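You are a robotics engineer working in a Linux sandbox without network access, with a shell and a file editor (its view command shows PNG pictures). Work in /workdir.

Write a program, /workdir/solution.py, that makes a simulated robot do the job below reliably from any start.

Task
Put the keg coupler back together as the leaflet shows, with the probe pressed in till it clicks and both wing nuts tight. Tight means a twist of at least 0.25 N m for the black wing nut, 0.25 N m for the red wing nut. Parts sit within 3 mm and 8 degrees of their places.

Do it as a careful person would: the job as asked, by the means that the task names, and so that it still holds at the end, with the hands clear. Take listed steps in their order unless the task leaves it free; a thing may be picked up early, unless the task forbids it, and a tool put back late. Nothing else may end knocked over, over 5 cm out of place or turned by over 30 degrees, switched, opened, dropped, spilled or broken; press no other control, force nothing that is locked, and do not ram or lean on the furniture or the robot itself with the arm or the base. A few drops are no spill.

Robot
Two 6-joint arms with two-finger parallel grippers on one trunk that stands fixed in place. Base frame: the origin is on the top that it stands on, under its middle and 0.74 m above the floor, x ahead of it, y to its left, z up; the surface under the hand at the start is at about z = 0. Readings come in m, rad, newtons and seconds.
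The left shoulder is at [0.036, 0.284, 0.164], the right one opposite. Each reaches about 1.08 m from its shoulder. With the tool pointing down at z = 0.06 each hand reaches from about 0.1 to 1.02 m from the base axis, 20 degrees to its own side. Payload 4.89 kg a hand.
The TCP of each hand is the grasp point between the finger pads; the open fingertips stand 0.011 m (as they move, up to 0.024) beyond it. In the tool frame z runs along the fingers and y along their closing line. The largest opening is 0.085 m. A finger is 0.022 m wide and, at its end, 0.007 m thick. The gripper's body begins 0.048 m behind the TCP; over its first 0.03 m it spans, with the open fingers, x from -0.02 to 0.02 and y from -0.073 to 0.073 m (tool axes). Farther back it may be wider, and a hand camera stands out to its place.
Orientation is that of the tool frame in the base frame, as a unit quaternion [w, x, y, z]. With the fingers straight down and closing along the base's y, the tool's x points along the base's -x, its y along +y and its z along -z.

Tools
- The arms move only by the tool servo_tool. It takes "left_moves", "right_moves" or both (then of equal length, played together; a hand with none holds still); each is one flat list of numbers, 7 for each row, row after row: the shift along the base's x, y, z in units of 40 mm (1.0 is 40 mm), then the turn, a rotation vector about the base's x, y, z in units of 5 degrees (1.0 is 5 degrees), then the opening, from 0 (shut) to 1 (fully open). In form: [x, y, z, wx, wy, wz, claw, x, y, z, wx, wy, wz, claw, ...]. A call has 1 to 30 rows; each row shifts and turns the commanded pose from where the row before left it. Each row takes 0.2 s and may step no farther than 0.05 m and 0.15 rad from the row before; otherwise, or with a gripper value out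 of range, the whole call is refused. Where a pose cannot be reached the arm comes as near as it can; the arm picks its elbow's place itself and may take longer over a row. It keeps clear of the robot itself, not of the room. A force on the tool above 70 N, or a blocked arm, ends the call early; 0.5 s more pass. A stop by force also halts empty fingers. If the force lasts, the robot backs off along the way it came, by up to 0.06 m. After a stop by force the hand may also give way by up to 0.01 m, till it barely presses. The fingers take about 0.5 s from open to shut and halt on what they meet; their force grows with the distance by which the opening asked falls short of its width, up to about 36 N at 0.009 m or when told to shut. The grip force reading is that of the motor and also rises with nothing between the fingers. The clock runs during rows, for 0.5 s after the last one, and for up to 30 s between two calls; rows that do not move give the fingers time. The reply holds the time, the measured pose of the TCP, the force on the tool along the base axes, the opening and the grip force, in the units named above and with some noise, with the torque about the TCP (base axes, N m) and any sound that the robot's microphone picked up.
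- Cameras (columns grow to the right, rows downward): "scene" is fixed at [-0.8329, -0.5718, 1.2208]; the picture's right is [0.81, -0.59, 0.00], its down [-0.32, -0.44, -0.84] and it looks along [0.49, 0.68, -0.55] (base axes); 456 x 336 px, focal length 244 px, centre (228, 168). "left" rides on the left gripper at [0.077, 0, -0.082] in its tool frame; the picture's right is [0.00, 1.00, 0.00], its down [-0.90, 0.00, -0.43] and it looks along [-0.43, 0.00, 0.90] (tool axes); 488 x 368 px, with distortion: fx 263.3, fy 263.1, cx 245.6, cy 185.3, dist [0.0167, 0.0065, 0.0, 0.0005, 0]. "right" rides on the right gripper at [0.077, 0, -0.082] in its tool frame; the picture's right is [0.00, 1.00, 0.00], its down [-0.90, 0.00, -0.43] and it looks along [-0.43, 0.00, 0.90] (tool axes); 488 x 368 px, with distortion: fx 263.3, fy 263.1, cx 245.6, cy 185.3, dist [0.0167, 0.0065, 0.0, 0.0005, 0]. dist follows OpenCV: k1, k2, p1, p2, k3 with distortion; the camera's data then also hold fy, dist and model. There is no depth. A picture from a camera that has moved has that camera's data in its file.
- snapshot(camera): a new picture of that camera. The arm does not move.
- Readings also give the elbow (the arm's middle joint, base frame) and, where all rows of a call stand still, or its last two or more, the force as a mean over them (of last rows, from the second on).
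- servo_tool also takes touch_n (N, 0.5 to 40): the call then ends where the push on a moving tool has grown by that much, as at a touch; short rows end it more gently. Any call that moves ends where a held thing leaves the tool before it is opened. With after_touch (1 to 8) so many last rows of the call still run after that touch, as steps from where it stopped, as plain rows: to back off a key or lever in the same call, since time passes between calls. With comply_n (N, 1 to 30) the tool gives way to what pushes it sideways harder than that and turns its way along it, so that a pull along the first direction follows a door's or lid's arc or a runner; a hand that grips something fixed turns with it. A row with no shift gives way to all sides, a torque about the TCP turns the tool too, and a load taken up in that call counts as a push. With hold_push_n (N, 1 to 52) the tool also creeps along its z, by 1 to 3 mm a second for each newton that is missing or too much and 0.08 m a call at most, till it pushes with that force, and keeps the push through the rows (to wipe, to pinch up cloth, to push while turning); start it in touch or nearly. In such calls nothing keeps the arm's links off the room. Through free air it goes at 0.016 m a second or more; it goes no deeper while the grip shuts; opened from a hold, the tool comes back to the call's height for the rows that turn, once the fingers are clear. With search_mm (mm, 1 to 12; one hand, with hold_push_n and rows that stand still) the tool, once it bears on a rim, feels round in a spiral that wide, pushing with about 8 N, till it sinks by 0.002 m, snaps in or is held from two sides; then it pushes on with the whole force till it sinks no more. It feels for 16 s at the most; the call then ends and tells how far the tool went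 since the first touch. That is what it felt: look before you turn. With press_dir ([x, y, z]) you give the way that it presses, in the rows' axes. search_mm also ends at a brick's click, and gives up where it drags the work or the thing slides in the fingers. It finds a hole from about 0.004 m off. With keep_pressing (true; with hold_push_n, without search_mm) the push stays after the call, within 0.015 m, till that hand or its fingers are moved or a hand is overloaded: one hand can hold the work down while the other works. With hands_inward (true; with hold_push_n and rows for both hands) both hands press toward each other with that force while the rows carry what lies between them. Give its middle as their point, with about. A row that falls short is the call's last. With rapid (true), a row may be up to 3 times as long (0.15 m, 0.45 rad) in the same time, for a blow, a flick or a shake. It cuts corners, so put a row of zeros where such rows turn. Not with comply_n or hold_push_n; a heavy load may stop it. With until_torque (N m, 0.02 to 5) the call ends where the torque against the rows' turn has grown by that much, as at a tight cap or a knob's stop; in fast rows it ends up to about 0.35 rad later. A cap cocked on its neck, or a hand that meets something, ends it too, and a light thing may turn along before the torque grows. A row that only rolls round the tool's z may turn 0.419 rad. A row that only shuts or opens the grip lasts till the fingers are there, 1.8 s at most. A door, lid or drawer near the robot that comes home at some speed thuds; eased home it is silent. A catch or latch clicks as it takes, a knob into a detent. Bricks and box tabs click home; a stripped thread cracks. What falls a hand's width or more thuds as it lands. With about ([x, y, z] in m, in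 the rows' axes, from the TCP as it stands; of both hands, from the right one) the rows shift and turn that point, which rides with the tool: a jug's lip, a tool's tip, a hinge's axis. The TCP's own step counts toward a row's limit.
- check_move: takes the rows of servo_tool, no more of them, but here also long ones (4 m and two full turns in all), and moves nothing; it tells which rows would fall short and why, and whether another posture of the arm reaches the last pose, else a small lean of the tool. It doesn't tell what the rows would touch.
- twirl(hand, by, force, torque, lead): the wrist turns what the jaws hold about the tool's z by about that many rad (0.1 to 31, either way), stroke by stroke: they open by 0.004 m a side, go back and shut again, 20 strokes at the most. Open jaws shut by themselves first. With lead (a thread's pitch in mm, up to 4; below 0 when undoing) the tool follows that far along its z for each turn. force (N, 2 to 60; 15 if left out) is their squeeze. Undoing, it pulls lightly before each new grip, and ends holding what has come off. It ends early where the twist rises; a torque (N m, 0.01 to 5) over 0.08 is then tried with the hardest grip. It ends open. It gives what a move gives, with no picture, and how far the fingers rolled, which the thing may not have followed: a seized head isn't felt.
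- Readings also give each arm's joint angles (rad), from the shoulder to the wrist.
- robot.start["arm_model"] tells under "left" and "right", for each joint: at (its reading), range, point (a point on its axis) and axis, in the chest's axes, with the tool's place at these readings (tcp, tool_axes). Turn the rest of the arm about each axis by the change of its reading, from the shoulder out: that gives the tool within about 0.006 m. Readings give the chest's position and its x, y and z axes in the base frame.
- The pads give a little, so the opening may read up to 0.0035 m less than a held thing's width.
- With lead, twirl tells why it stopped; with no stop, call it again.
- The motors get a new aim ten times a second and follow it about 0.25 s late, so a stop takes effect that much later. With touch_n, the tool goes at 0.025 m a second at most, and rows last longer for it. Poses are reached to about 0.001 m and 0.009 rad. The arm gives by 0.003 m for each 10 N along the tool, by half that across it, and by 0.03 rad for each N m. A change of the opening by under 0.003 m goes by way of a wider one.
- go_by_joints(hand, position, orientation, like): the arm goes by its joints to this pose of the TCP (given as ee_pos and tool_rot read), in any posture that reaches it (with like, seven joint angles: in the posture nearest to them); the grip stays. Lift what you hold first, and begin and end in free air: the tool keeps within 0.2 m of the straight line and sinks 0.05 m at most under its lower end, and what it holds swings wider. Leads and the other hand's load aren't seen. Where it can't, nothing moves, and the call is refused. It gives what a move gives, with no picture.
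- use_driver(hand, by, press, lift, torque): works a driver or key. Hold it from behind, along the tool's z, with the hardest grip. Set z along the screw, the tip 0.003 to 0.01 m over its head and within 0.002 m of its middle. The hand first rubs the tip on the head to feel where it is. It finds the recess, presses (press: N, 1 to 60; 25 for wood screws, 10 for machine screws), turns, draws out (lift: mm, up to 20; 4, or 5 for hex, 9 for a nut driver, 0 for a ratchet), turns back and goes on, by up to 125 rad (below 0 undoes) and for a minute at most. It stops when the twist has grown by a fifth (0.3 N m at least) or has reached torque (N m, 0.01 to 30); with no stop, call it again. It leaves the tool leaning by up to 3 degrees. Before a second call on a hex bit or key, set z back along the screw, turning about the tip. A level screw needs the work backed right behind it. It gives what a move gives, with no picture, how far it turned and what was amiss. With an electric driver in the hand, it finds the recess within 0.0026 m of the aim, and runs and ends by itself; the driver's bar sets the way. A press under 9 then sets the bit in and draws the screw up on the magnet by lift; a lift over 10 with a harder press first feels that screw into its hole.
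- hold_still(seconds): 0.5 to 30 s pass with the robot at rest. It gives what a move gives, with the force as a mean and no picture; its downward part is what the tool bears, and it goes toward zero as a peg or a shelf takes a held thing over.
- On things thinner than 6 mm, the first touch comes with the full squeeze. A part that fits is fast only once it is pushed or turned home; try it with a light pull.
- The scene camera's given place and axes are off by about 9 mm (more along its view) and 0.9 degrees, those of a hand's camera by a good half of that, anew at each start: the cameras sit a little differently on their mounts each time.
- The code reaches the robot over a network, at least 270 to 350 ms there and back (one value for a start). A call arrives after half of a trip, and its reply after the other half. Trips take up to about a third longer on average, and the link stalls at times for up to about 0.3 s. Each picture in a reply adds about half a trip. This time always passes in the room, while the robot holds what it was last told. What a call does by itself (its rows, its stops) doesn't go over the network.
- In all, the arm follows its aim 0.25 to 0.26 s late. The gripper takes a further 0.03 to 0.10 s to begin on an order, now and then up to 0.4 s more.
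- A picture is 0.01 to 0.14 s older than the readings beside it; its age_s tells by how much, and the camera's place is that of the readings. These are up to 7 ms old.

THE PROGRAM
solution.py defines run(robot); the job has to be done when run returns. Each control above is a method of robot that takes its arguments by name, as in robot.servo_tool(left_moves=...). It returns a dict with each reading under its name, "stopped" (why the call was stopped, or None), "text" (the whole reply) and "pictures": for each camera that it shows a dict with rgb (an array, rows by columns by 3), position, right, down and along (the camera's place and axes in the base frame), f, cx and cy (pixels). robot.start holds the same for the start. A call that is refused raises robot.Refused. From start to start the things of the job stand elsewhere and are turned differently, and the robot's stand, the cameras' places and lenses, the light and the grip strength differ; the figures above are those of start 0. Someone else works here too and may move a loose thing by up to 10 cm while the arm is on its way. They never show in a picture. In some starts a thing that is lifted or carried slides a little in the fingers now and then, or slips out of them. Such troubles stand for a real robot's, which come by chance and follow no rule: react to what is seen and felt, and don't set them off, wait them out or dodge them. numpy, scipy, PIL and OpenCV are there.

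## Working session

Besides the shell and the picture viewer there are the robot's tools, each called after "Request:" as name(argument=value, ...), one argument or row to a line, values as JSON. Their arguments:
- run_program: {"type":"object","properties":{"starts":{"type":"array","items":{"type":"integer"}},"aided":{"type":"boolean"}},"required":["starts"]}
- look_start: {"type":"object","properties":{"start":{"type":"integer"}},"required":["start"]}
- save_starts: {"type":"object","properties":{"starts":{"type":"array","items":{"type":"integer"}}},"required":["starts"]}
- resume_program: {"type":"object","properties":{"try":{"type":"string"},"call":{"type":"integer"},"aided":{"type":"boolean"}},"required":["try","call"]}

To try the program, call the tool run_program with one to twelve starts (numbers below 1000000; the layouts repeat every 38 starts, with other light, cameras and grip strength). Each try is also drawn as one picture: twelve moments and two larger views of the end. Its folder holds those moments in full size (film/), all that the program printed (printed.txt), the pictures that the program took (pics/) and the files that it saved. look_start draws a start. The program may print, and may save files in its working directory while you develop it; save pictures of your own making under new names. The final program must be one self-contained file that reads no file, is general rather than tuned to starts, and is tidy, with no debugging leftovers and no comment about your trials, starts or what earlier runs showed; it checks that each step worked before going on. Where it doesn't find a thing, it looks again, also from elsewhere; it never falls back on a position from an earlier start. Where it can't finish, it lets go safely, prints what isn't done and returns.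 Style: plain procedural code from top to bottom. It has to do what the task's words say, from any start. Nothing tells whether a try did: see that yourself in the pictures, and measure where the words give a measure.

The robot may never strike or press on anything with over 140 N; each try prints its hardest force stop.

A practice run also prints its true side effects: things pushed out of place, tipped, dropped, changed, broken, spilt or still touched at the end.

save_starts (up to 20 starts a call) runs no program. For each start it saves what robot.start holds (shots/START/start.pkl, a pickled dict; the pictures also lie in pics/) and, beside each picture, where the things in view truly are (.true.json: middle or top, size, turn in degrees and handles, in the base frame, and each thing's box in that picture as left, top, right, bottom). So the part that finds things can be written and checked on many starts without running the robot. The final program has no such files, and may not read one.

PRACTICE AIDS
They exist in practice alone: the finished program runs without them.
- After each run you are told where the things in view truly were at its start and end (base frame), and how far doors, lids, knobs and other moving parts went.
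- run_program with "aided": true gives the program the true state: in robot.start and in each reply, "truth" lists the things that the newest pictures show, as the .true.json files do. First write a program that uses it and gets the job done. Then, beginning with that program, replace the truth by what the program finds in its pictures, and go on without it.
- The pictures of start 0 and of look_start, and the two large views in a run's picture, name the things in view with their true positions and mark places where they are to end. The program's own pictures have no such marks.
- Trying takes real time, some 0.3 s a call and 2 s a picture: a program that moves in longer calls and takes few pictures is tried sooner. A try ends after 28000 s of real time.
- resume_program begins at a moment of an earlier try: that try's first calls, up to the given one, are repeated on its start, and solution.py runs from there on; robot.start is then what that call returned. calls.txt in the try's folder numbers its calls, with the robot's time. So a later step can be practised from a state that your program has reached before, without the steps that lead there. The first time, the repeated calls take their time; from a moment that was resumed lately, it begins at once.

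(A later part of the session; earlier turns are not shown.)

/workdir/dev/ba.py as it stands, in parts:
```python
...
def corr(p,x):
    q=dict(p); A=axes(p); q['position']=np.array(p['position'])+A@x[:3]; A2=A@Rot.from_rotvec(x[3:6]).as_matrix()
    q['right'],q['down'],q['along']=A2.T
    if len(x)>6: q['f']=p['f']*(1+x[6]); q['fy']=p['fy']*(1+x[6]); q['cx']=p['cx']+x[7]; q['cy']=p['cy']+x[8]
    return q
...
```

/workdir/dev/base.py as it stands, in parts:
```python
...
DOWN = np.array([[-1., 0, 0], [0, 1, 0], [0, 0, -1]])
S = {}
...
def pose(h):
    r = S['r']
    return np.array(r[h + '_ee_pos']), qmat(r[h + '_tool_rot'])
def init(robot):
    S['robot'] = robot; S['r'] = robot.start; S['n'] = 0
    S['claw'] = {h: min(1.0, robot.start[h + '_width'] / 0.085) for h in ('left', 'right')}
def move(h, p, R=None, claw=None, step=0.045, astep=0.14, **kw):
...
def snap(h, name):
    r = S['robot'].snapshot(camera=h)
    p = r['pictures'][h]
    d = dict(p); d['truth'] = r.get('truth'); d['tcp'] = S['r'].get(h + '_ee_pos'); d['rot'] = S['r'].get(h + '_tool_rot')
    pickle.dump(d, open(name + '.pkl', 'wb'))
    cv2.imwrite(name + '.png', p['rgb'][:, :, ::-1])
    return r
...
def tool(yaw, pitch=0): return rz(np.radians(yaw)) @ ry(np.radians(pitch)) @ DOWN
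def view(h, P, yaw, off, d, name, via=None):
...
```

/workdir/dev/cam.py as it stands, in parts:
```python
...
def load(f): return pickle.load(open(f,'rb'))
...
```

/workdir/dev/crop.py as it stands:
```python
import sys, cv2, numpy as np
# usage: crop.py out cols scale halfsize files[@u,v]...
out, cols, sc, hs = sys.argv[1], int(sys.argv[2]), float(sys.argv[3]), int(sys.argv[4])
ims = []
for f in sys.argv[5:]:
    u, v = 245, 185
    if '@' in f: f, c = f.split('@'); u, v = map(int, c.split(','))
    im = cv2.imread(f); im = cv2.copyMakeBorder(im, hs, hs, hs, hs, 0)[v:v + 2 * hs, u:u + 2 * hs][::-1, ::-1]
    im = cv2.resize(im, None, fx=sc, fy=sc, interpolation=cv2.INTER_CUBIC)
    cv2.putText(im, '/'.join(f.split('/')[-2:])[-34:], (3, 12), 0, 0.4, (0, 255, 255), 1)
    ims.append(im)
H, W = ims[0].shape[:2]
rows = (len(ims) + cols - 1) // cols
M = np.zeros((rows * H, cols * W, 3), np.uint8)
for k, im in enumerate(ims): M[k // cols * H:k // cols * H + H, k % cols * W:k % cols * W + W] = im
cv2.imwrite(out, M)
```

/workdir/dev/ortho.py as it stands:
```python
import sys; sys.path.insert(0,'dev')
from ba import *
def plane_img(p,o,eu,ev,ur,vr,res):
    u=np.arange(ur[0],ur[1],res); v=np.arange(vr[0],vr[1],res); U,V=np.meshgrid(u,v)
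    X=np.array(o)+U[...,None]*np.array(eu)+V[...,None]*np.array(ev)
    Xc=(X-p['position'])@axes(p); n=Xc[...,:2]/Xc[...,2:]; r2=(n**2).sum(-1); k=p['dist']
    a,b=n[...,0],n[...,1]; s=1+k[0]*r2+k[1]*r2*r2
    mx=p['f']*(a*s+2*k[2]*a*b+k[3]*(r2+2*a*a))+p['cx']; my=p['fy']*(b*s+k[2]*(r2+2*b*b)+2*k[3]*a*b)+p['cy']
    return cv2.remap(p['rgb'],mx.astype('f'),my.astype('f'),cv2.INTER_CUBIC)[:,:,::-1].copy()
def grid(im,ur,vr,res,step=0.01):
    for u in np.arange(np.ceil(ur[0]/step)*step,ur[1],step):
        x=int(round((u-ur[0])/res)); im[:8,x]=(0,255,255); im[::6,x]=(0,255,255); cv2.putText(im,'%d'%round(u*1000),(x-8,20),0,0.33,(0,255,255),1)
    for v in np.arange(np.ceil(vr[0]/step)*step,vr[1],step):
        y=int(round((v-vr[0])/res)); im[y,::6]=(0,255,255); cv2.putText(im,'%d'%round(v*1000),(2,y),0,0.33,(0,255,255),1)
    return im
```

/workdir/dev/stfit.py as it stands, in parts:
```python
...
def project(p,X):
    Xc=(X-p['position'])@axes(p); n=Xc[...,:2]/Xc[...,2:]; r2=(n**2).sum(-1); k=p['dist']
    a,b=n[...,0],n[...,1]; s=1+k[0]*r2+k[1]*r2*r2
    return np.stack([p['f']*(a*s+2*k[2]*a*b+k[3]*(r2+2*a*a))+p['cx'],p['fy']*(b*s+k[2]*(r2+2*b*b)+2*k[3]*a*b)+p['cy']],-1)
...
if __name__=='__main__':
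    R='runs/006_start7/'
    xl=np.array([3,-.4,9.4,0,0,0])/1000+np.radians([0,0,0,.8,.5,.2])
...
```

Request:
run_program(
  starts=[7],
)

```text
start 7: the program ran to its end; ended at 111 s after 75 calls; force stops 0; side effects: none; picture: runs/008_start7/film.png
truly, at the start (base frame, m): brass tailpiece middle [0.398, 0.004, 0.018], turned -20.0 degrees; black wing nut middle [0.402, 0.129, 0.012], turned -160.0 degrees; leaflet middle [0.572, 0.07, 0.133], turned -94.0 degrees
truly, at the end (base frame, m): check ball middle [0.231, -0.201, 0.006], turned 48.0 degrees; ball retainer middle [0.357, -0.068, 0.008], turned 151.0 degrees; brass tailpiece middle [0.398, 0.004, 0.018], turned -20.0 degrees; coupler probe middle [0.356, -0.286, 0.04], turned 148.0 degrees; black wing nut middle [0.402, 0.129, 0.012], turned -160.0 degrees; red wing nut middle [0.223, -0.081, 0.012], turned 40.0 degrees; leaflet middle [0.572, 0.07, 0.133], turned -94.0 degrees
25.5
x.2 [2.4 0.  0. ] err [-1.4 -1.8  0. ] [0. 0. 0.] 26.8
x.2 [2.6 0.  0. ] err [-1.6 -1.7  0. ] [0. 0. 0.] 28.1
x.2 [2.8 0.  0. ] err [-1.8 -1.7  0. ] [0. 0. 0.] 29.3
y2 [2.8 2.  0. ] err [-0.6 -1.8  0.6] [0. 0. 0.] 30.6
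y2 [2.8 0.  0. ] err [-0.9 -1.1  0.9] [0. 0. 0.] 31.9
y2 [2.8 2.  0. ] err [-1.1 -1.   0.6] [0. 0. 0.] 33.1
y2 [2.8 0.  0. ] err [-1.  -1.3 -0.1] [0. 0. 0.] 34.4
y2 [2.8 2.  0. ] err [-2.1 -1.6 -0.2] [0. 0. 0.] 35.6
y2 [2.8 0.  0. ] err [-1.6 -0.3 -0.1] [0. 0. 0.] 36.9
y2 [2.8 2.  0. ] err [-1.5 -1.6  0.4] [0. 0. 0.] 38.1
y2 [2.8 0.  0. ] err [-1.  -1.7  0.5] [0. 0. 0.] 39.4
z20 [  2.8   0.  -20. ] err [-1.6 -0.9  0.9] [0. 0. 0.] 41.3
z20 [2.8 0.  0. ] err [-2.1 -2.1  0.2] [0. 0. 0.] 43.1
z20 [  2.8   0.  -20. ] err [-1.  -1.6  1.2] [0. 0. 0.] 45.0
z20 [2.8 0.  0. ] err [-0.7 -1.3  0.5] [0. 0. 0.] 46.8
z20 [  2.8   0.  -20. ] err [ 0.  -0.7  1.4] [0. 0. 0.] 48.7
z20 [2.8 0.  0. ] err [-1.4 -0.4 -0.1] [0. 0. 0.] 50.5
z20 [  2.8   0.  -20. ] err [ 0.5 -1.   0.9] [0. 0. 0.] 52.4
z20 [2.8 0.  0. ] err [-0.7 -0.9  0.4] [0. 0. 0.] 54.3
z20t [  2.8   0.  -20. ] err [-0.3 -1.5  0.9] [0. 0. 0.] 56.1
z20t [2.8 0.  0. ] err [-0.8 -1.7  1. ] [0. 0. 0.] 58.0
z20t [  2.8   0.  -20. ] err [-1.4 -0.9  1.5] [0. 0. 0.] 59.8
z20t [2.8 0.  0. ] err [-2.2 -0.8  0.6] [0. 0. 0.] 61.7
z20t [  2.8   0.  -20. ] err [-0.8 -0.7  0.8] [0. 0. 0.] 63.5
z20t [2.8 0.  0. ] err [-0.8 -2.6  2. ] [0. 0. 0.] 65.4
z2 [ 2.8  0.  -2. ] err [-0.7 -2.3  1.4] [0. 0. 0.] 66.7
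z2 [ 2.8  0.  -4. ] err [-0.8 -2.5  1.8] [0. 0. 0.] 67.9
z2 [ 2.8  0.  -6. ] err [ 0.1 -1.8  1.9] [0. 0. 0.] 69.2
z2 [ 2.8  0.  -8. ] err [ 0.  -1.9  1.2] [0. 0. 0.] 70.5
z2 [  2.8   0.  -10. ] err [ 0.4 -1.6  0.7] [0. 0. 0.] 71.7
z2 [  2.8   0.  -12. ] err [ 0.  -1.7  1.1] [0. 0. 0.] 73.0
z2 [  2.8   0.  -14. ] err [ 0.1 -1.9  1.1] [0. 0. 0.] 74.2
z2 [  2.8   0.  -16. ] err [ 0.2 -1.9  0.6] [0. 0. 0.] 75.5
loop 0 0 [-0.5  0.8  0. ]
loop 0 1 [ 0.5 -0.5  0.1]
loop 0 2 [-1.7  0.6 -0.2]
loop 0 3 [0.8 0.2 0.4]
loop 0 4 [0.7 0.2 0.5]
loop 0 5 [-0.2 -0.4  0.2]
loop 1 0 [-0.7 -0.8  0.6]
loop 1 1 [ 0.4  0.  -0.8]
loop 1 2 [0.4 0.  0. ]
loop 1 3 [-0.1 -0.3 -0.2]
loop 1 4 [-0.1 -0.3 -0.2]
loop 1 5 [-0.6  0.3 -0.2]
loop 2 0 [-1.1  2.  -1.2]
loop 2 1 [-0.2 -0.9  1. ]
loop 2 2 [ 0.6 -0.1  0. ]
loop 2 3 [ 0.6 -0.2  0. ]
loop 2 4 [0.4 1.1 0.4]
loop 2 5 [-0.1 -0.8 -0.4]
loop 3 0 [ 0.9 -0.3  0.1]
loop 3 1 [ 0.2 -1.1  0.2]
loop 3 2 [-0.2  0.4  0.3]
loop 3 3 [-0.3  0.5 -1. ]
loop 3 4 [-0.4 -0.8  1.4]
loop 3 5 [-1.3  0.2 -1. ]
```

```bash
cd /workdir; cat $(ls -d runs/*_start7 | tail -1)/printed.txt
```

```text
zero [0. 0. 0.] err [0. 0. 0.] [0. 0. 0.] 7.9
zero [0. 0. 0.] err [0. 0. 0.] [0. 0. 0.] 9.2
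zero [0. 0. 0.] err [0. 0. 0.] [0. 0. 0.] 10.4
zero [0. 0. 0.] err [0. 0. 0.] [0. 0. 0.] 11.7
x.2 [0.2 0.  0. ] err [-0.2  0.1  0. ] [0. 0. 0.] 12.9
x.2 [0.4 0.  0. ] err [-0.4  0.   0. ] [0. 0. 0.] 14.2
x.2 [0.6 0.  0. ] err [-0.1 -1.   0.9] [0. 0. 0.] 15.5
x.2 [0.8 0.  0. ] err [-0.2 -0.9  0.8] [0. 0. 0.] 16.7
x.2 [1. 0. 0.] err [-0.4 -0.9  0.8] [0. 0. 0.] 18.0
x.2 [1.2 0.  0. ] err [-0.6 -0.9  0.8] [0. 0. 0.] 19.2
x.2 [1.4 0.  0. ] err [-0.8 -0.9  0.8] [0. 0. 0.] 20.5
x.2 [1.6 0.  0. ] err [-0.4 -1.7  1. ] [0. 0. 0.] 21.8
x.2 [1.8 0.  0. ] err [-0.6 -1.7  1. ] [0. 0. 0.] 23.0
x.2 [2. 0. 0.] err [-0.1 -1.1  0.9] [0. 0. 0.] 24.3
x.2 [2.2 0.  0. ] err [-0.2 -1.1  0. ] [0. 0. 0.] 25.5
x.2 [2.4 0.  0. ] err [-1.4 -1.8  0. ] [0. 0. 0.] 26.8
x.2 [2.6 0.  0. ] err [-1.6 -1.7  0. ] [0. 0. 0.] 28.1
x.2 [2.8 0.  0. ] err [-1.8 -1.7  0. ] [0. 0. 0.] 29.3
y2 [2.8 2.  0. ] err [-0.6 -1.8  0.6] [0. 0. 0.] 30.6
y2 [2.8 0.  0. ] err [-0.9 -1.1  0.9] [0. 0. 0.] 31.9
y2 [2.8 2.  0. ] err [-1.1 -1.   0.6] [0. 0. 0.] 33.1
y2 [2.8 0.  0. ] err [-1.  -1.3 -0.1] [0. 0. 0.] 34.4
y2 [2.8 2.  0. ] err [-2.1 -1.6 -0.2] [0. 0. 0.] 35.6
y2 [2.8 0.  0. ] err [-1.6 -0.3 -0.1] [0. 0. 0.] 36.9
y2 [2.8 2.  0. ] err [-1.5 -1.6  0.4] [0. 0. 0.] 38.1
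y2 [2.8 0.  0. ] err [-1.  -1.7  0.5] [0. 0. 0.] 39.4
z20 [  2.8   0.  -20. ] err [-1.6 -0.9  0.9] [0. 0. 0.] 41.3
z20 [2.8 0.  0. ] err [-2.1 -2.1  0.2] [0. 0. 0.] 43.1
z20 [  2.8   0.  -20. ] err [-1.  -1.6  1.2] [0. 0. 0.] 45.0
z20 [2.8 0.  0. ] err [-0.7 -1.3  0.5] [0. 0. 0.] 46.8
z20 [  2.8   0.  -20. ] err [ 0.  -0.7  1.4] [0. 0. 0.] 48.7
z20 [2.8 0.  0. ] err [-1.4 -0.4 -0.1] [0. 0. 0.] 50.5
z20 [  2.8   0.  -20. ] err [ 0.5 -1.   0.9] [0. 0. 0.] 52.4
z20 [2.8 0.  0. ] err [-0.7 -0.9  0.4] [0. 0. 0.] 54.3
z20t [  2.8   0.  -20. ] err [-0.3 -1.5  0.9] [0. 0. 0.] 56.1
z20t [2.8 0.  0. ] err [-0.8 -1.7  1. ] [0. 0. 0.] 58.0
z20t [  2.8   0.  -20. ] err [-1.4 -0.9  1.5] [0. 0. 0.] 59.8
z20t [2.8 0.  0. ] err [-2.2 -0.8  0.6] [0. 0. 0.] 61.7
z20t [  2.8   0.  -20. ] err [-0.8 -0.7  0.8] [0. 0. 0.] 63.5
z20t [2.8 0.  0. ] err [-0.8 -2.6  2. ] [0. 0. 0.] 65.4
z2 [ 2.8  0.  -2. ] err [-0.7 -2.3  1.4] [0. 0. 0.] 66.7
z2 [ 2.8  0.  -4. ] err [-0.8 -2.5  1.8] [0. 0. 0.] 67.9
z2 [ 2.8  0.  -6. ] err [ 0.1 -1.8  1.9] [0. 0. 0.] 69.2
z2 [ 2.8  0.  -8. ] err [ 0.  -1.9  1.2] [0. 0. 0.] 70.5
z2 [  2.8   0.  -10. ] err [ 0.4 -1.6  0.7] [0. 0. 0.] 71.7
z2 [  2.8   0.  -12. ] err [ 0.  -1.7  1.1] [0. 0. 0.] 73.0
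z2 [  2.8   0.  -14. ] err [ 0.1 -1.9  1.1] [0. 0. 0.] 74.2
z2 [  2.8   0.  -16. ] err [ 0.2 -1.9  0.6] [0. 0. 0.] 75.5
loop 0 0 [-0.5  0.8  0. ]
loop 0 1 [ 0.5 -0.5  0.1]
loop 0 2 [-1.7  0.6 -0.2]
loop 0 3 [0.8 0.2 0.4]
loop 0 4 [0.7 0.2 0.5]
loop 0 5 [-0.2 -0.4  0.2]
loop 1 0 [-0.7 -0.8  0.6]
loop 1 1 [ 0.4  0.  -0.8]
loop 1 2 [0.4 0.  0. ]
loop 1 3 [-0.1 -0.3 -0.2]
loop 1 4 [-0.1 -0.3 -0.2]
loop 1 5 [-0.6  0.3 -0.2]
loop 2 0 [-1.1  2.  -1.2]
loop 2 1 [-0.2 -0.9  1. ]
loop 2 2 [ 0.6 -0.1  0. ]
loop 2 3 [ 0.6 -0.2  0. ]
loop 2 4 [0.4 1.1 0.4]
loop 2 5 [-0.1 -0.8 -0.4]
loop 3 0 [ 0.9 -0.3  0.1]
loop 3 1 [ 0.2 -1.1  0.2]
loop 3 2 [-0.2  0.4  0.3]
loop 3 3 [-0.3  0.5 -1. ]
loop 3 4 [-0.4 -0.8  1.4]
loop 3 5 [-1.3  0.2 -1. ]
```

```bash
cd /workdir; cat > dev/t2.py <<'EOF'
import sys; sys.path.insert(0,'dev')
from stfit import *
xl=np.r_[np.array([2.86,-1.65,9.69])/1e3,np.radians([.518,.559,.091])]; xr=np.r_[np.array([-1.77,.92,-8.76])/1e3,np.radians([-.361,.292,.361])]
R='runs/006_start7/'
def side(n,x,P,w,h,res=0.0001):
    p=corr(load(R+n+'.pkl'),x); d=np.array(P+[0])-p['position']; el=np.degrees(np.arctan2(-d[2]-.01,np.hypot(*d[:2]))); d[2]=0; d/=np.linalg.norm(d)
    ur,vr=(-w,w),(-h,0.008)
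    im=grid(plane_img(p,P+[0],[d[1],-d[0],0],[0,0,-1],ur,vr,res),ur,vr,res,0.005); cv2.putText(im,'%s el %.0f'%(n,el),(30,40),0,.5,(255,255,255),1); return im
def row(ims):
    H=max(i.shape[0] for i in ims); return np.hstack([np.pad(i,((H-i.shape[0],0),(0,4),(0,0))) for i in ims])
cv2.imwrite('v/a.png',row([side('c15',xl,[.386,.231],.016,.045),side('c03',xl,[.357,-.068],.016,.045),side('valve-90_60',xl,[.186,.071],.016,.045),side('valve-120_60',xl,[.186,.071],.016,.045),side('black-60_60',xl,[.402,.129],.032,.045)]))
cv2.imwrite('v/b.png',row([side('probe58_62',xr,[.357,-.285],.022,.09),side('probe148_62',xr,[.357,-.285],.022,.09),side('c05',xl,[.356,-.286],.022,.09)]))
EOF
python3 dev/t2.py
```

```text
(no output)
```

View /workdir/v/a.png

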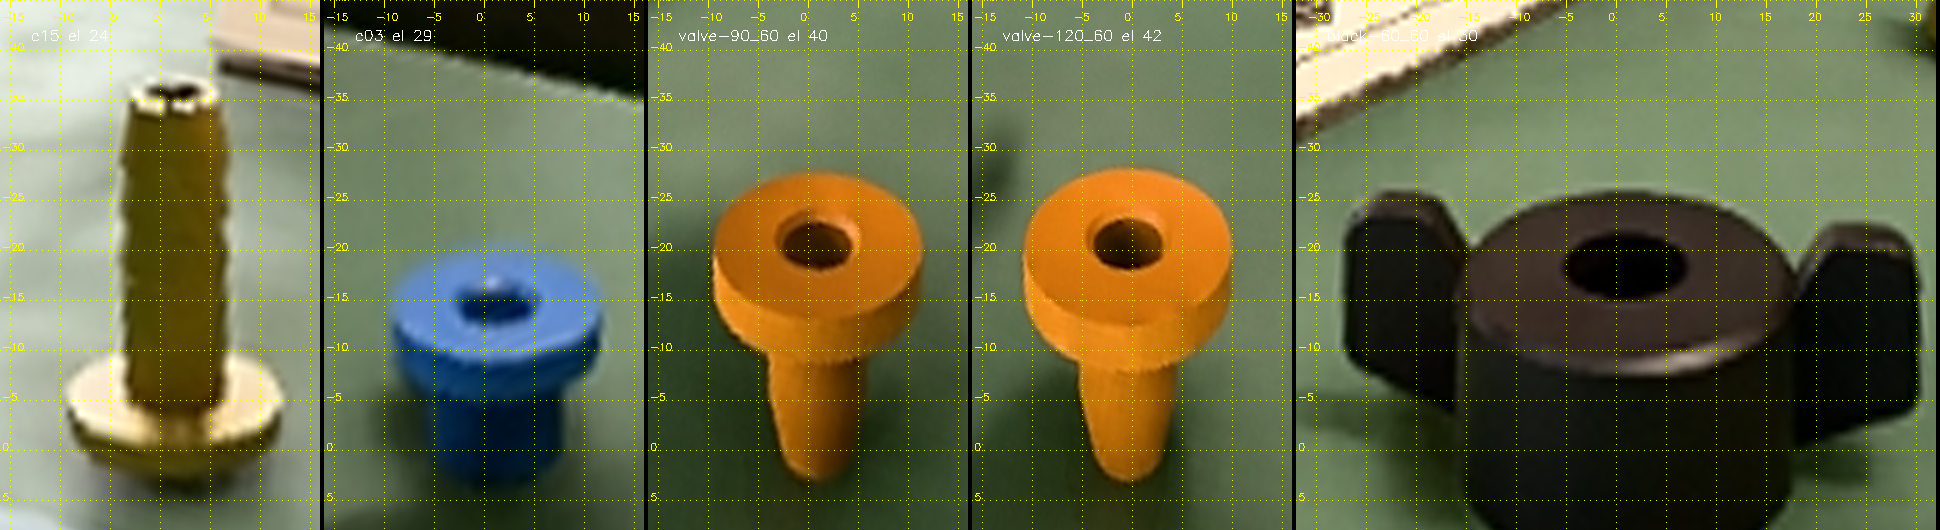

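View /workdir/v/b.png

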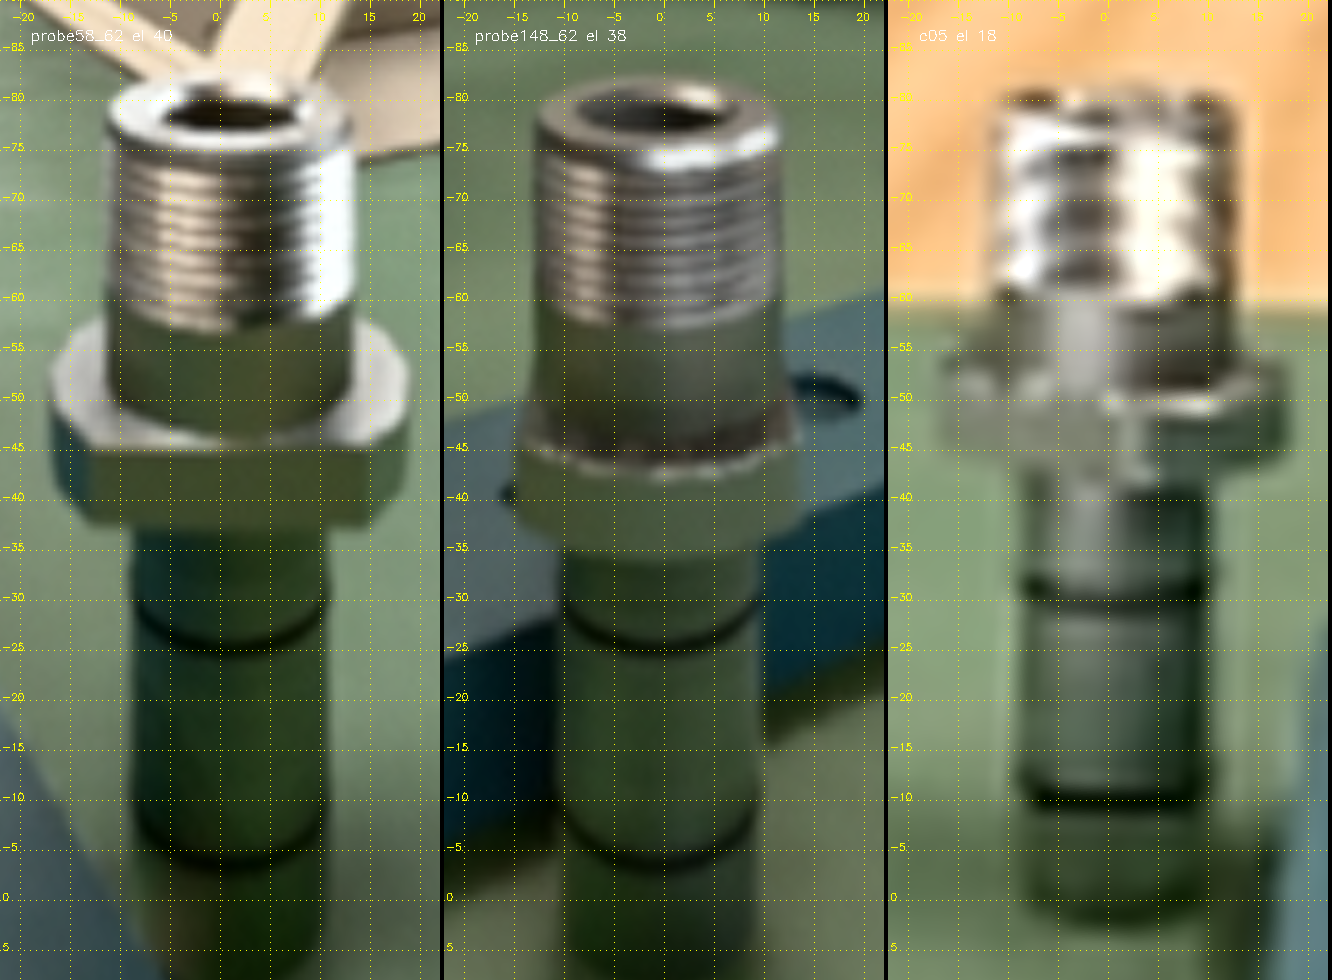

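```bash
cd /workdir
cat > dev/t3.py <<'EOF'
import sys; sys.path.insert(0,'dev')
from stfit import *
xr=np.r_[np.array([-1.77,.92,-8.76])/1e3,np.radians([-.361,.292,.361])]
ims=[]
for i in (0,1,2):
    p=corr(load(f'runs/007_start7/hand{i}.pkl'),xr); ur,vr=(-.11,.09),(-.2,.04)
    im=plane_img(p,[.2814,.1212,.22],[1,0,0],[0,0,-1],ur,vr,.0003); im=(255*(im/255.)**.5).astype('u1')
    ims.append(grid(im,ur,vr,.0003))
cv2.imwrite('v/a.png',np.hstack(ims))
EOF
python3 dev/t3.py
```

```text
(no output)
```

View /workdir/v/a.png

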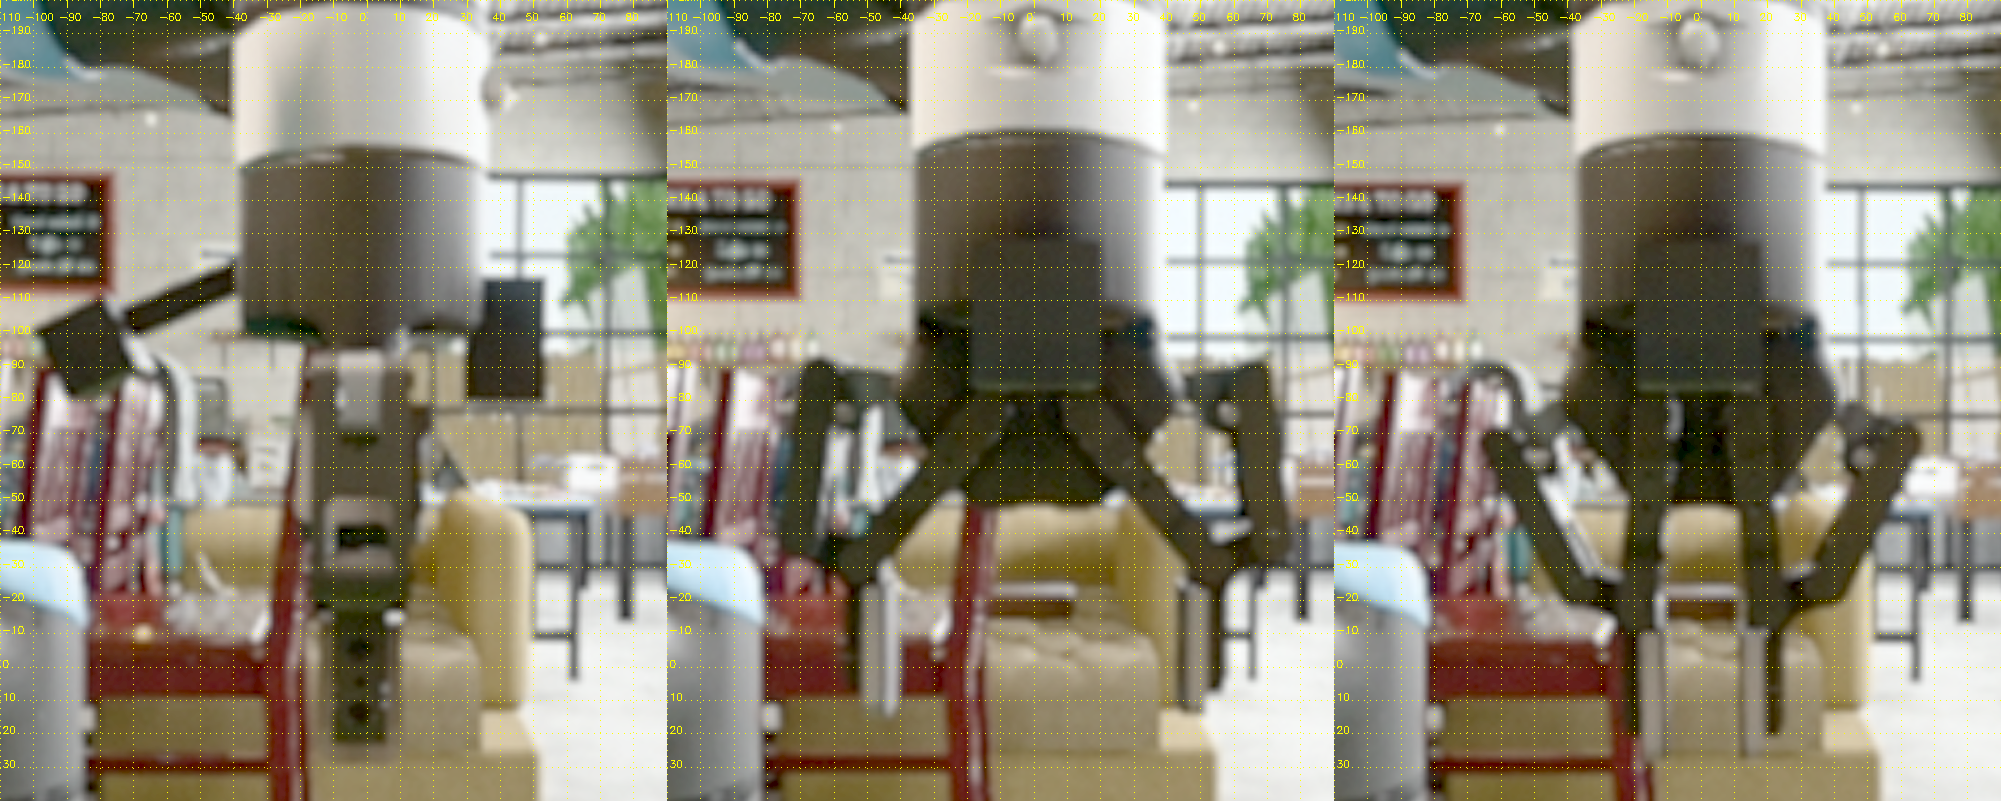

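```bash
cd /workdir
cat > dev/m.py <<'EOF'
def tip(w): return 0.011 + np.sqrt(.0575**2 - (.037 - (.0854 - w) / 2)**2) - .044
def brief(tag, h):
    r = S['r']
    extra = [l for l in r['text'].split('\n') if not l.startswith(('left', 'right', 'chest', 'clock'))]
    print(tag, r['clock'], np.round(np.array(r[h + '_ee_pos']) * 1000, 1), 'F', r[h + '_wrist_force'], 'T', r[h + '_ft_torque'], 'w', r[h + '_width'], r[h + '_grip_force'], r['stopped'], extra)
def claw(h, w, n=4):
    S['claw'][h] = w / 0.085
    S['r'] = S['robot'].servo_tool(**{h + '_moves': [0, 0, 0, 0, 0, 0, S['claw'][h]] * n})
ST = {'left': np.array([.3151, .0389]), 'right': np.array([.3165, .0401])}
OFF = {'left': np.array([.0002, -.001]), 'right': np.array([.0014, .0002])}
def up(h, z=0.26):
    p, _ = pose(h); move(h, [p[0], p[1], z])
def park(h):
    up(h); move(h, [0.33, 0.42 if h == 'left' else -0.42, 0.3], DOWN)
def truth(h, name, near):
    r = snap(h, 'tmp')
    c = [t for t in r['truth'] if name in t['name']]
    return min(c, key=lambda t: np.hypot(*(np.array(t['centre'][:2]) - near)))
def pick(h, name, near, yaw, w, ztip, opening):
    up(h); move(h, [near[0], near[1], 0.26], tool(yaw), claw=opening / .085); move(h, [near[0], near[1], ztip + 0.08])
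    t = truth(h, name, near); xy = np.array(t['centre'][:2]) + OFF[h]
    move(h, [*xy, ztip + 0.07]); move(h, [*xy, ztip + tip(w)], step=0.015); brief(name + ' down', h)
    snap(h, name + '_pre')
    claw(h, w + 0.003, 2); claw(h, w - 0.003, 3); claw(h, 0.0 if w > 0.015 else w - 0.009, 2); brief(name + ' shut', h)
    up(h); brief(name + ' up', h); snap(h, name + '_held')
def watch(h, port, z):
    o = 'left' if h == 'right' else 'right'
    view(o, [ST[o][0], ST[o][1] + port, z], -70 if o == 'left' else 70, 75, 0.21, 'w')
    return o
def truthline(o, name):
    r = snap(o, name); print(name, [(t['name'], t['centre'], t['tilt'], t['yaw']) for t in r['truth'] if t['centre'][2] > 0.05 and t['name'] not in ('leaflet',)])
def put(h, name, port, yaw, w, ztip, drop=0.012, force=3):
    xy = ST[h] + [0, port]
    move(h, [*xy, 0.26], tool(yaw)); move(h, [*xy, ztip + tip(w) + drop]); S['r'] = S['robot'].hold_still(seconds=0.5); brief(name + ' over', h)
    move(h, [*xy, ztip + tip(w) - 0.003], step=0.002, touch_n=force); brief(name + ' touch', h)
EOF
cat > dev/e6.py <<'EOF'
def run(robot):
    init(robot)
    park('left'); park('right'); h = 'right'
    pick(h, 'probe', [.356, -.286], 58, .0244, .060, .05)
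    o = watch(h, 0, 0.12)
    xy = ST[h]
    move(h, [*xy, 0.26], tool(0)); move(h, [*xy, .0905 + .06 + tip(.0244) + .012]); truthline(o, 'p0')
    move(h, [*xy, .0905 + .015 + tip(.0244)], step=0.003, touch_n=4); brief('probe touch', h); truthline(o, 'p1')
    for i in range(14):
        p, _ = pose(h)
        S['r'] = robot.servo_tool(right_moves=[0, 0, -0.025, 0, 0, 0, 0] * 2 + [0, 0, 0, 0, 0, 0, 0] * 2); brief('press', h)
        if abs(S['r']['right_wrist_force'][2]) > 42: break
    truthline(o, 'p2')
    S['r'] = robot.servo_tool(right_moves=[0, 0, 0.05, 0, 0, 0, 0] * 5); brief('back', h)
    claw(h, 0.05); up(h); truthline(o, 'p3')
    pick(h, 'ball', [.231, -.201], 0, .012, .002, .035)
    put(h, 'ball', 0, 0, .012, .1255 + .004); truthline(o, 'b0')
    claw(h, 0.02); brief('ball released', h); up(h); truthline(o, 'b1')
    pick(h, 'retainer', [.357, -.068], 90, .021, .0105, .035)
    put(h, 'retainer', 0, 0, .021, .1255, drop=0.018); truthline(o, 'r0')
    claw(h, 0.035); brief('released', h); up(h); truthline(o, 'r1')
    pick(h, 'tailpiece', [.398, .004], 0, .0104, .016, .035)
    put(h, 'tail', 0, 0, .0104, .1295 + .0125); truthline(o, 't0')
    claw(h, 0.03); brief('released', h); up(h); truthline(o, 't1')
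    park('right'); park('left'); h = 'left'
    pick(h, 'black', [.402, .129], 20, .034, .005, .055)
    o = watch(h, 0, 0.13)
    put(h, 'black', 0, 0, .034, .117 + .005, drop=0.05); truthline(o, 'n0')
EOF
cat dev/base.py dev/m.py dev/e6.py > solution.py
```

```text
(no output)
```

Request:
run_program(
  starts=[7],
  aided=true,
)

```text
start 7: the program ran to its end; ended at 181 s after 127 calls; force stops 1, the hardest at 70 N; side effects: cp nut beer is still touched; picture: runs/009_start7/film.png
truly, at the start (base frame, m): brass tailpiece middle [0.398, 0.004, 0.018], turned -20.0 degrees; black wing nut middle [0.402, 0.129, 0.012], turned -160.0 degrees; leaflet middle [0.572, 0.07, 0.133], turned -94.0 degrees
truly, at the end (base frame, m): ball retainer middle [0.357, -0.068, 0.008], turned 151.0 degrees; brass tailpiece middle [0.315, 0.039, 0.159], turned -20.0 degrees; gas check valve middle [0.141, 0.046, 0.011], turned 99.0 degrees; brass tailpiece middle [0.386, 0.231, 0.018], turned 92.0 degrees; coupler probe middle [0.314, 0.04, 0.104], turned 90.0 degrees; black wing nut middle [0.318, 0.038, 0.173], turned -180.0 degrees; leaflet middle [0.572, 0.07, 0.133], turned -94.0 degrees
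1, -0.01, -0.01] w 0.0106 34.6 None ['stops so far: 1, the hardest at 70 N']
stopped stopped in row 3 (right hand): the force on the tool changed by as much as was asked; the commanded pose now lies on the row's line, as far along as the tool got
tail touch 139.4 [315.5  39.6 180.7] F [-1.1, 0.1, 0.8] T [-0.03, -0.02, -0.03] w 0.0106 34.8 stopped in row 3 (right hand): the force on the tool changed by as much as was asked; the commanded pose now lies on the row's line, as far along as the tool got ['stops so far: 1, the hardest at 70 N', "stopped in row 3 (right hand): the force on the tool changed by as much as was asked; the commanded pose now lies on the row's line, as far along as the tool got"]
t0 [('check ball', [0.315, 0.042, 0.124], 41, 32.0), ('brass tailpiece', [0.316, 0.039, 0.159], 0, -20.0), ('coupler probe', [0.315, 0.04, 0.104], 1, 90.0)]
released 141.8 [315.5  39.6 180.7] F [-0.2, -0.2, -0.1] T [0.04, 0.02, 0.0] w 0.0304 0.1 None ['stops so far: 1, the hardest at 70 N']
t1 [('check ball', [0.315, 0.042, 0.124], 42, 32.0), ('brass tailpiece', [0.316, 0.039, 0.159], 1, -20.0), ('coupler probe', [0.315, 0.04, 0.104], 1, 90.0)]
black down 160.5 [401.9 126.7  30. ] F [-0.4, -0.4, 0.5] T [0.01, 0.02, -0.01] w 0.0551 0.0 None ['stops so far: 1, the hardest at 70 N']
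black shut 166.1 [402.1 126.6  30.3] F [-0.4, -0.8, 0.5] T [-0.01, -0.01, 0.02] w 0.0338 33.5 None ['stops so far: 1, the hardest at 70 N']
black up 168.1 [400.7 130.2 259.5] F [-0.5, -0.1, -0.6] T [0.0, 0.04, 0.02] w 0.0338 33.0 None ['stops so far: 1, the hardest at 70 N']
black over 178.2 [317.2  39.8 197. ] F [0.3, -0.2, -0.1] T [-0.01, 0.0, 0.02] w 0.0338 32.8 None ['stops so far: 1, the hardest at 70 N']
stopped stopped in row 6 (left hand): the force on the tool changed by as much as was asked; the commanded pose now lies on the row's line, as far along as the tool got
black touch 180.2 [317.1  37.4 191.3] F [0.4, 0.6, 0.5] T [-0.02, -0.02, 0.02] w 0.0338 33.1 stopped in row 6 (left hand): the force on the tool changed by as much as was asked; the commanded pose now lies on the row's line, as far along as the tool got ['stops so far: 1, the hardest at 70 N', "stopped in row 6 (left hand): the force on the tool changed by as much as was asked; the commanded pose now lies on the row's line, as far along as the tool got"]
n0 [('brass tailpiece', [0.315, 0.039, 0.159], 1, -20.0), ('coupler probe', [0.314, 0.04, 0.104], 1, 90.0), ('black wing nut', [0.318, 0.038, 0.173], 0, -180.0)]
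```

```bash
cd /workdir; R=$(ls -d runs/*_start7 | tail -1); cat $R/printed.txt; tail -1 $R/calls.txt; python3 dev/crop.py v/a.png 6 2 80 $R/{p0,p1,p2,p3,b0,b1,r0,r1,t0,t1,n0}.png
```

```text
probe down 15.3 [ 357.3 -287.5   86.4] F [-0.1, -0.3, 0.2] T [0.01, 0.03, 0.0] w 0.05 0.1 None []
probe shut 20.0 [ 357.6 -287.6   86.5] F [0.3, 0.2, 0.9] T [-0.03, 0.02, -0.01] w 0.0244 33.1 None []
probe up 21.6 [ 356.2 -284.4  260.3] F [-0.2, 0.2, -2.0] T [0.01, 0.04, -0.01] w 0.0244 33.3 None []
p0 [('coupler probe', [0.318, 0.039, 0.14], 1, 90.0)]
stopped stopped in row 6 (right hand): the force on the tool changed by as much as was asked; the commanded pose now lies on the row's line, as far along as the tool got
probe touch 34.1 [314.5  39.6 176.4] F [-0.2, 1.0, -1.3] T [-0.03, -0.01, 0.0] w 0.0244 33.4 stopped in row 6 (right hand): the force on the tool changed by as much as was asked; the commanded pose now lies on the row's line, as far along as the tool got ["stopped in row 6 (right hand): the force on the tool changed by as much as was asked; the commanded pose now lies on the row's line, as far along as the tool got"]
p1 [('coupler probe', [0.315, 0.039, 0.13], 0, 90.0)]
press 36.3 [314.1  39.4 175.9] F [1.0, 2.0, 0.8] T [0.12, -0.11, 0.0] w 0.0244 33.7 None []
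press 37.9 [313.4  39.1 173.7] F [0.8, 1.6, -0.7] T [0.17, -0.07, -0.02] w 0.0244 33.0 None []
press 39.6 [313.   38.9 172.3] F [1.4, 2.1, -0.7] T [0.21, -0.12, -0.01] w 0.0244 33.6 None []
press 41.3 [314.2  38.9 168.9] F [-1.4, 1.5, -1.1] T [0.14, 0.1, 0.0] w 0.0244 33.5 None []
press 42.9 [313.1  38.9 167.1] F [2.1, 2.2, -0.6] T [0.15, -0.1, 0.05] w 0.0244 33.4 None []
press 44.6 [312.9  39.1 164.1] F [1.0, 1.5, -1.1] T [0.08, 0.0, 0.02] w 0.0244 33.5 None []
press 46.2 [313.5  38.8 162.8] F [-0.8, 1.9, -0.5] T [0.16, 0.05, 0.01] w 0.0244 33.6 None []
press 47.9 [313.   39.1 161.6] F [1.0, 1.6, 0.1] T [0.18, -0.03, -0.03] w 0.0244 32.9 None []
press 49.6 [313.2  38.8 160.3] F [0.0, 3.0, 0.9] T [0.23, 0.0, -0.02] w 0.0244 33.1 None []
press 51.2 [313.2  38.9 158.9] F [0.2, 3.4, 3.9] T [0.25, 0.01, 0.0] w 0.0244 33.3 None []
press 52.9 [313.7  38.9 157. ] F [-1.4, 2.9, 2.7] T [0.23, 0.07, 0.01] w 0.0244 33.2 None []
press 54.5 [313.4  38.8 154.7] F [0.6, 3.7, 2.7] T [0.28, -0.02, -0.02] w 0.0244 33.5 None []
press 56.2 [313.2  38.9 154. ] F [4.2, 3.9, 3.9] T [0.22, -0.11, 0.02] w 0.0244 33.8 None []
press 57.9 [313.3  39.5 153. ] F [1.3, 3.1, 6.2] T [0.1, -0.06, 0.01] w 0.0244 33.7 None []
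p2 [('coupler probe', [0.314, 0.04, 0.107], 1, 90.0)]
back 60.3 [313.9  39.  156.9] F [-0.2, 3.8, -5.1] T [0.28, 0.03, -0.01] w 0.0244 32.9 None []
p3 [('coupler probe', [0.314, 0.039, 0.11], 1, 90.0)]
ball down 72.6 [ 231.8 -199.7   26.4] F [-0.6, 0.2, 0.6] T [-0.01, -0.03, 0.02] w 0.0349 0.0 None []
ball shut 77.7 [ 231.8 -199.8   26.6] F [-0.1, 0.4, -0.4] T [-0.01, 0.0, -0.03] w 0.0123 31.1 None []
ball up 79.7 [ 232.1 -201.5  255.8] F [0.0, -0.6, -0.7] T [-0.01, 0.02, -0.02] w 0.0123 30.6 None []
ball over 85.3 [315.9  41.1 170.2] F [0.7, 0.9, 5.5] T [0.03, -0.04, -0.06] w 0.0123 30.7 None []
stopped stopped in row 3 (right hand): the force on the tool changed by as much as was asked; the commanded pose now lies on the row's line, as far along as the tool got
ball touch 86.7 [316.6  41.3 169.1] F [-0.1, 0.4, 0.6] T [0.0, -0.03, -0.02] w 0.0123 30.4 stopped in row 3 (right hand): the force on the tool changed by as much as was asked; the commanded pose now lies on the row's line, as far along as the tool got ["stopped in row 3 (right hand): the force on the tool changed by as much as was asked; the commanded pose now lies on the row's line, as far along as the tool got"]
b0 [('check ball', [0.316, 0.042, 0.149], 1, 48.0), ('coupler probe', [0.315, 0.04, 0.105], 0, 90.0)]
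ball released 89.1 [315.9  41.1 169.6] F [-0.5, 0.3, -0.1] T [0.0, 0.0, -0.03] w 0.0206 0.0 None []
b1 [('check ball', [0.314, 0.04, 0.125], 58, 43.0), ('coupler probe', [0.315, 0.04, 0.105], 0, 90.0)]
retainer down 100.5 [359.8 -64.9  51.5] F [1.4, -2.8, 43.6] T [0.34, 1.5, 0.13] w 0.0369 4.5 None []
retainer shut 105.2 [360.4 -65.3  49.9] F [0.2, -0.2, -0.2] T [0.01, 0.0, -0.01] w 0.0003 28.0 None ['stops so far: 1, the hardest at 70 N']
retainer up 107.1 [361.7 -65.2 261.4] F [0.4, -0.4, 0.2] T [-0.01, 0.0, 0.03] w 0.0003 28.5 None ['stops so far: 1, the hardest at 70 N']
retainer over 113.7 [315.5  41.8 168.5] F [2.0, 0.0, 2.1] T [0.02, -0.05, -0.01] w 0.0003 25.1 None ['stops so far: 1, the hardest at 70 N']
stopped stopped in row 2 (right hand): the force on the tool changed by as much as was asked; the commanded pose now lies on the row's line, as far along as the tool got
retainer touch 115.0 [315.6  41.4 168.4] F [-0.1, -0.2, 0.3] T [-0.01, -0.02, 0.02] w 0.0003 27.9 stopped in row 2 (right hand): the force on the tool changed by as much as was asked; the commanded pose now lies on the row's line, as far along as the tool got ['stops so far: 1, the hardest at 70 N', "stopped in row 2 (right hand): the force on the tool changed by as much as was asked; the commanded pose now lies on the row's line, as far along as the tool got"]
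r0 [('coupler probe', [0.315, 0.04, 0.104], 1, 90.0)]
released 117.4 [315.8  41.5 168.4] F [-0.4, -0.5, 0.0] T [0.0, 0.0, -0.01] w 0.0347 0.1 None ['stops so far: 1, the hardest at 70 N']
r1 [('coupler probe', [0.315, 0.04, 0.104], 0, 90.0)]
tailpiece down 126.8 [398.    4.8  39.8] F [0.3, -0.3, 1.1] T [0.01, 0.0, 0.01] w 0.0347 0.0 None ['stops so far: 1, the hardest at 70 N']
tailpiece shut 131.7 [397.9   4.8  39.9] F [-0.6, -0.3, 0.2] T [0.01, 0.01, -0.01] w 0.0106 35.2 None ['stops so far: 1, the hardest at 70 N']
tailpiece up 133.6 [399.1   5.9 261.2] F [0.7, 0.4, -0.8] T [0.0, 0.01, -0.02] w 0.0106 34.5 None ['stops so far: 1, the hardest at 70 N']
tail over 137.9 [316.   38.4 182.4] F [1.1, 1.1, -0.5] T [0.01, -0.01, -0.01] w 0.0106 34.6 None ['stops so far: 1, the hardest at 70 N']
stopped stopped in row 3 (right hand): the force on the tool changed by as much as was asked; the commanded pose now lies on the row's line, as far along as the tool got
tail touch 139.4 [315.5  39.6 180.7] F [-1.1, 0.1, 0.8] T [-0.03, -0.02, -0.03] w 0.0106 34.8 stopped in row 3 (right hand): the force on the tool changed by as much as was asked; the commanded pose now lies on the row's line, as far along as the tool got ['stops so far: 1, the hardest at 70 N', "stopped in row 3 (right hand): the force on the tool changed by as much as was asked; the commanded pose now lies on the row's line, as far along as the tool got"]
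t0 [('check ball', [0.315, 0.042, 0.124], 41, 32.0), ('brass tailpiece', [0.316, 0.039, 0.159], 0, -20.0), ('coupler probe', [0.315, 0.04, 0.104], 1, 90.0)]
released 141.8 [315.5  39.6 180.7] F [-0.2, -0.2, -0.1] T [0.04, 0.02, 0.0] w 0.0304 0.1 None ['stops so far: 1, the hardest at 70 N']
t1 [('check ball', [0.315, 0.042, 0.124], 42, 32.0), ('brass tailpiece', [0.316, 0.039, 0.159], 1, -20.0), ('coupler probe', [0.315, 0.04, 0.104], 1, 90.0)]
black down 160.5 [401.9 126.7  30. ] F [-0.4, -0.4, 0.5] T [0.01, 0.02, -0.01] w 0.0551 0.0 None ['stops so far: 1, the hardest at 70 N']
black shut 166.1 [402.1 126.6  30.3] F [-0.4, -0.8, 0.5] T [-0.01, -0.01, 0.02] w 0.0338 33.5 None ['stops so far: 1, the hardest at 70 N']
black up 168.1 [400.7 130.2 259.5] F [-0.5, -0.1, -0.6] T [0.0, 0.04, 0.02] w 0.0338 33.0 None ['stops so far: 1, the hardest at 70 N']
black over 178.2 [317.2  39.8 197. ] F [0.3, -0.2, -0.1] T [-0.01, 0.0, 0.02] w 0.0338 32.8 None ['stops so far: 1, the hardest at 70 N']
stopped stopped in row 6 (left hand): the force on the tool changed by as much as was asked; the commanded pose now lies on the row's line, as far along as the tool got
black touch 180.2 [317.1  37.4 191.3] F [0.4, 0.6, 0.5] T [-0.02, -0.02, 0.02] w 0.0338 33.1 stopped in row 6 (left hand): the force on the tool changed by as much as was asked; the commanded pose now lies on the row's line, as far along as the tool got ['stops so far: 1, the hardest at 70 N', "stopped in row 6 (left hand): the force on the tool changed by as much as was asked; the commanded pose now lies on the row's line, as far along as the tool got"]
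n0 [('brass tailpiece', [0.315, 0.039, 0.159], 1, -20.0), ('coupler probe', [0.314, 0.04, 0.104], 1, 90.0), ('black wing nut', [0.318, 0.038, 0.173], 0, -180.0)]
127 180.6 s snapshot
```

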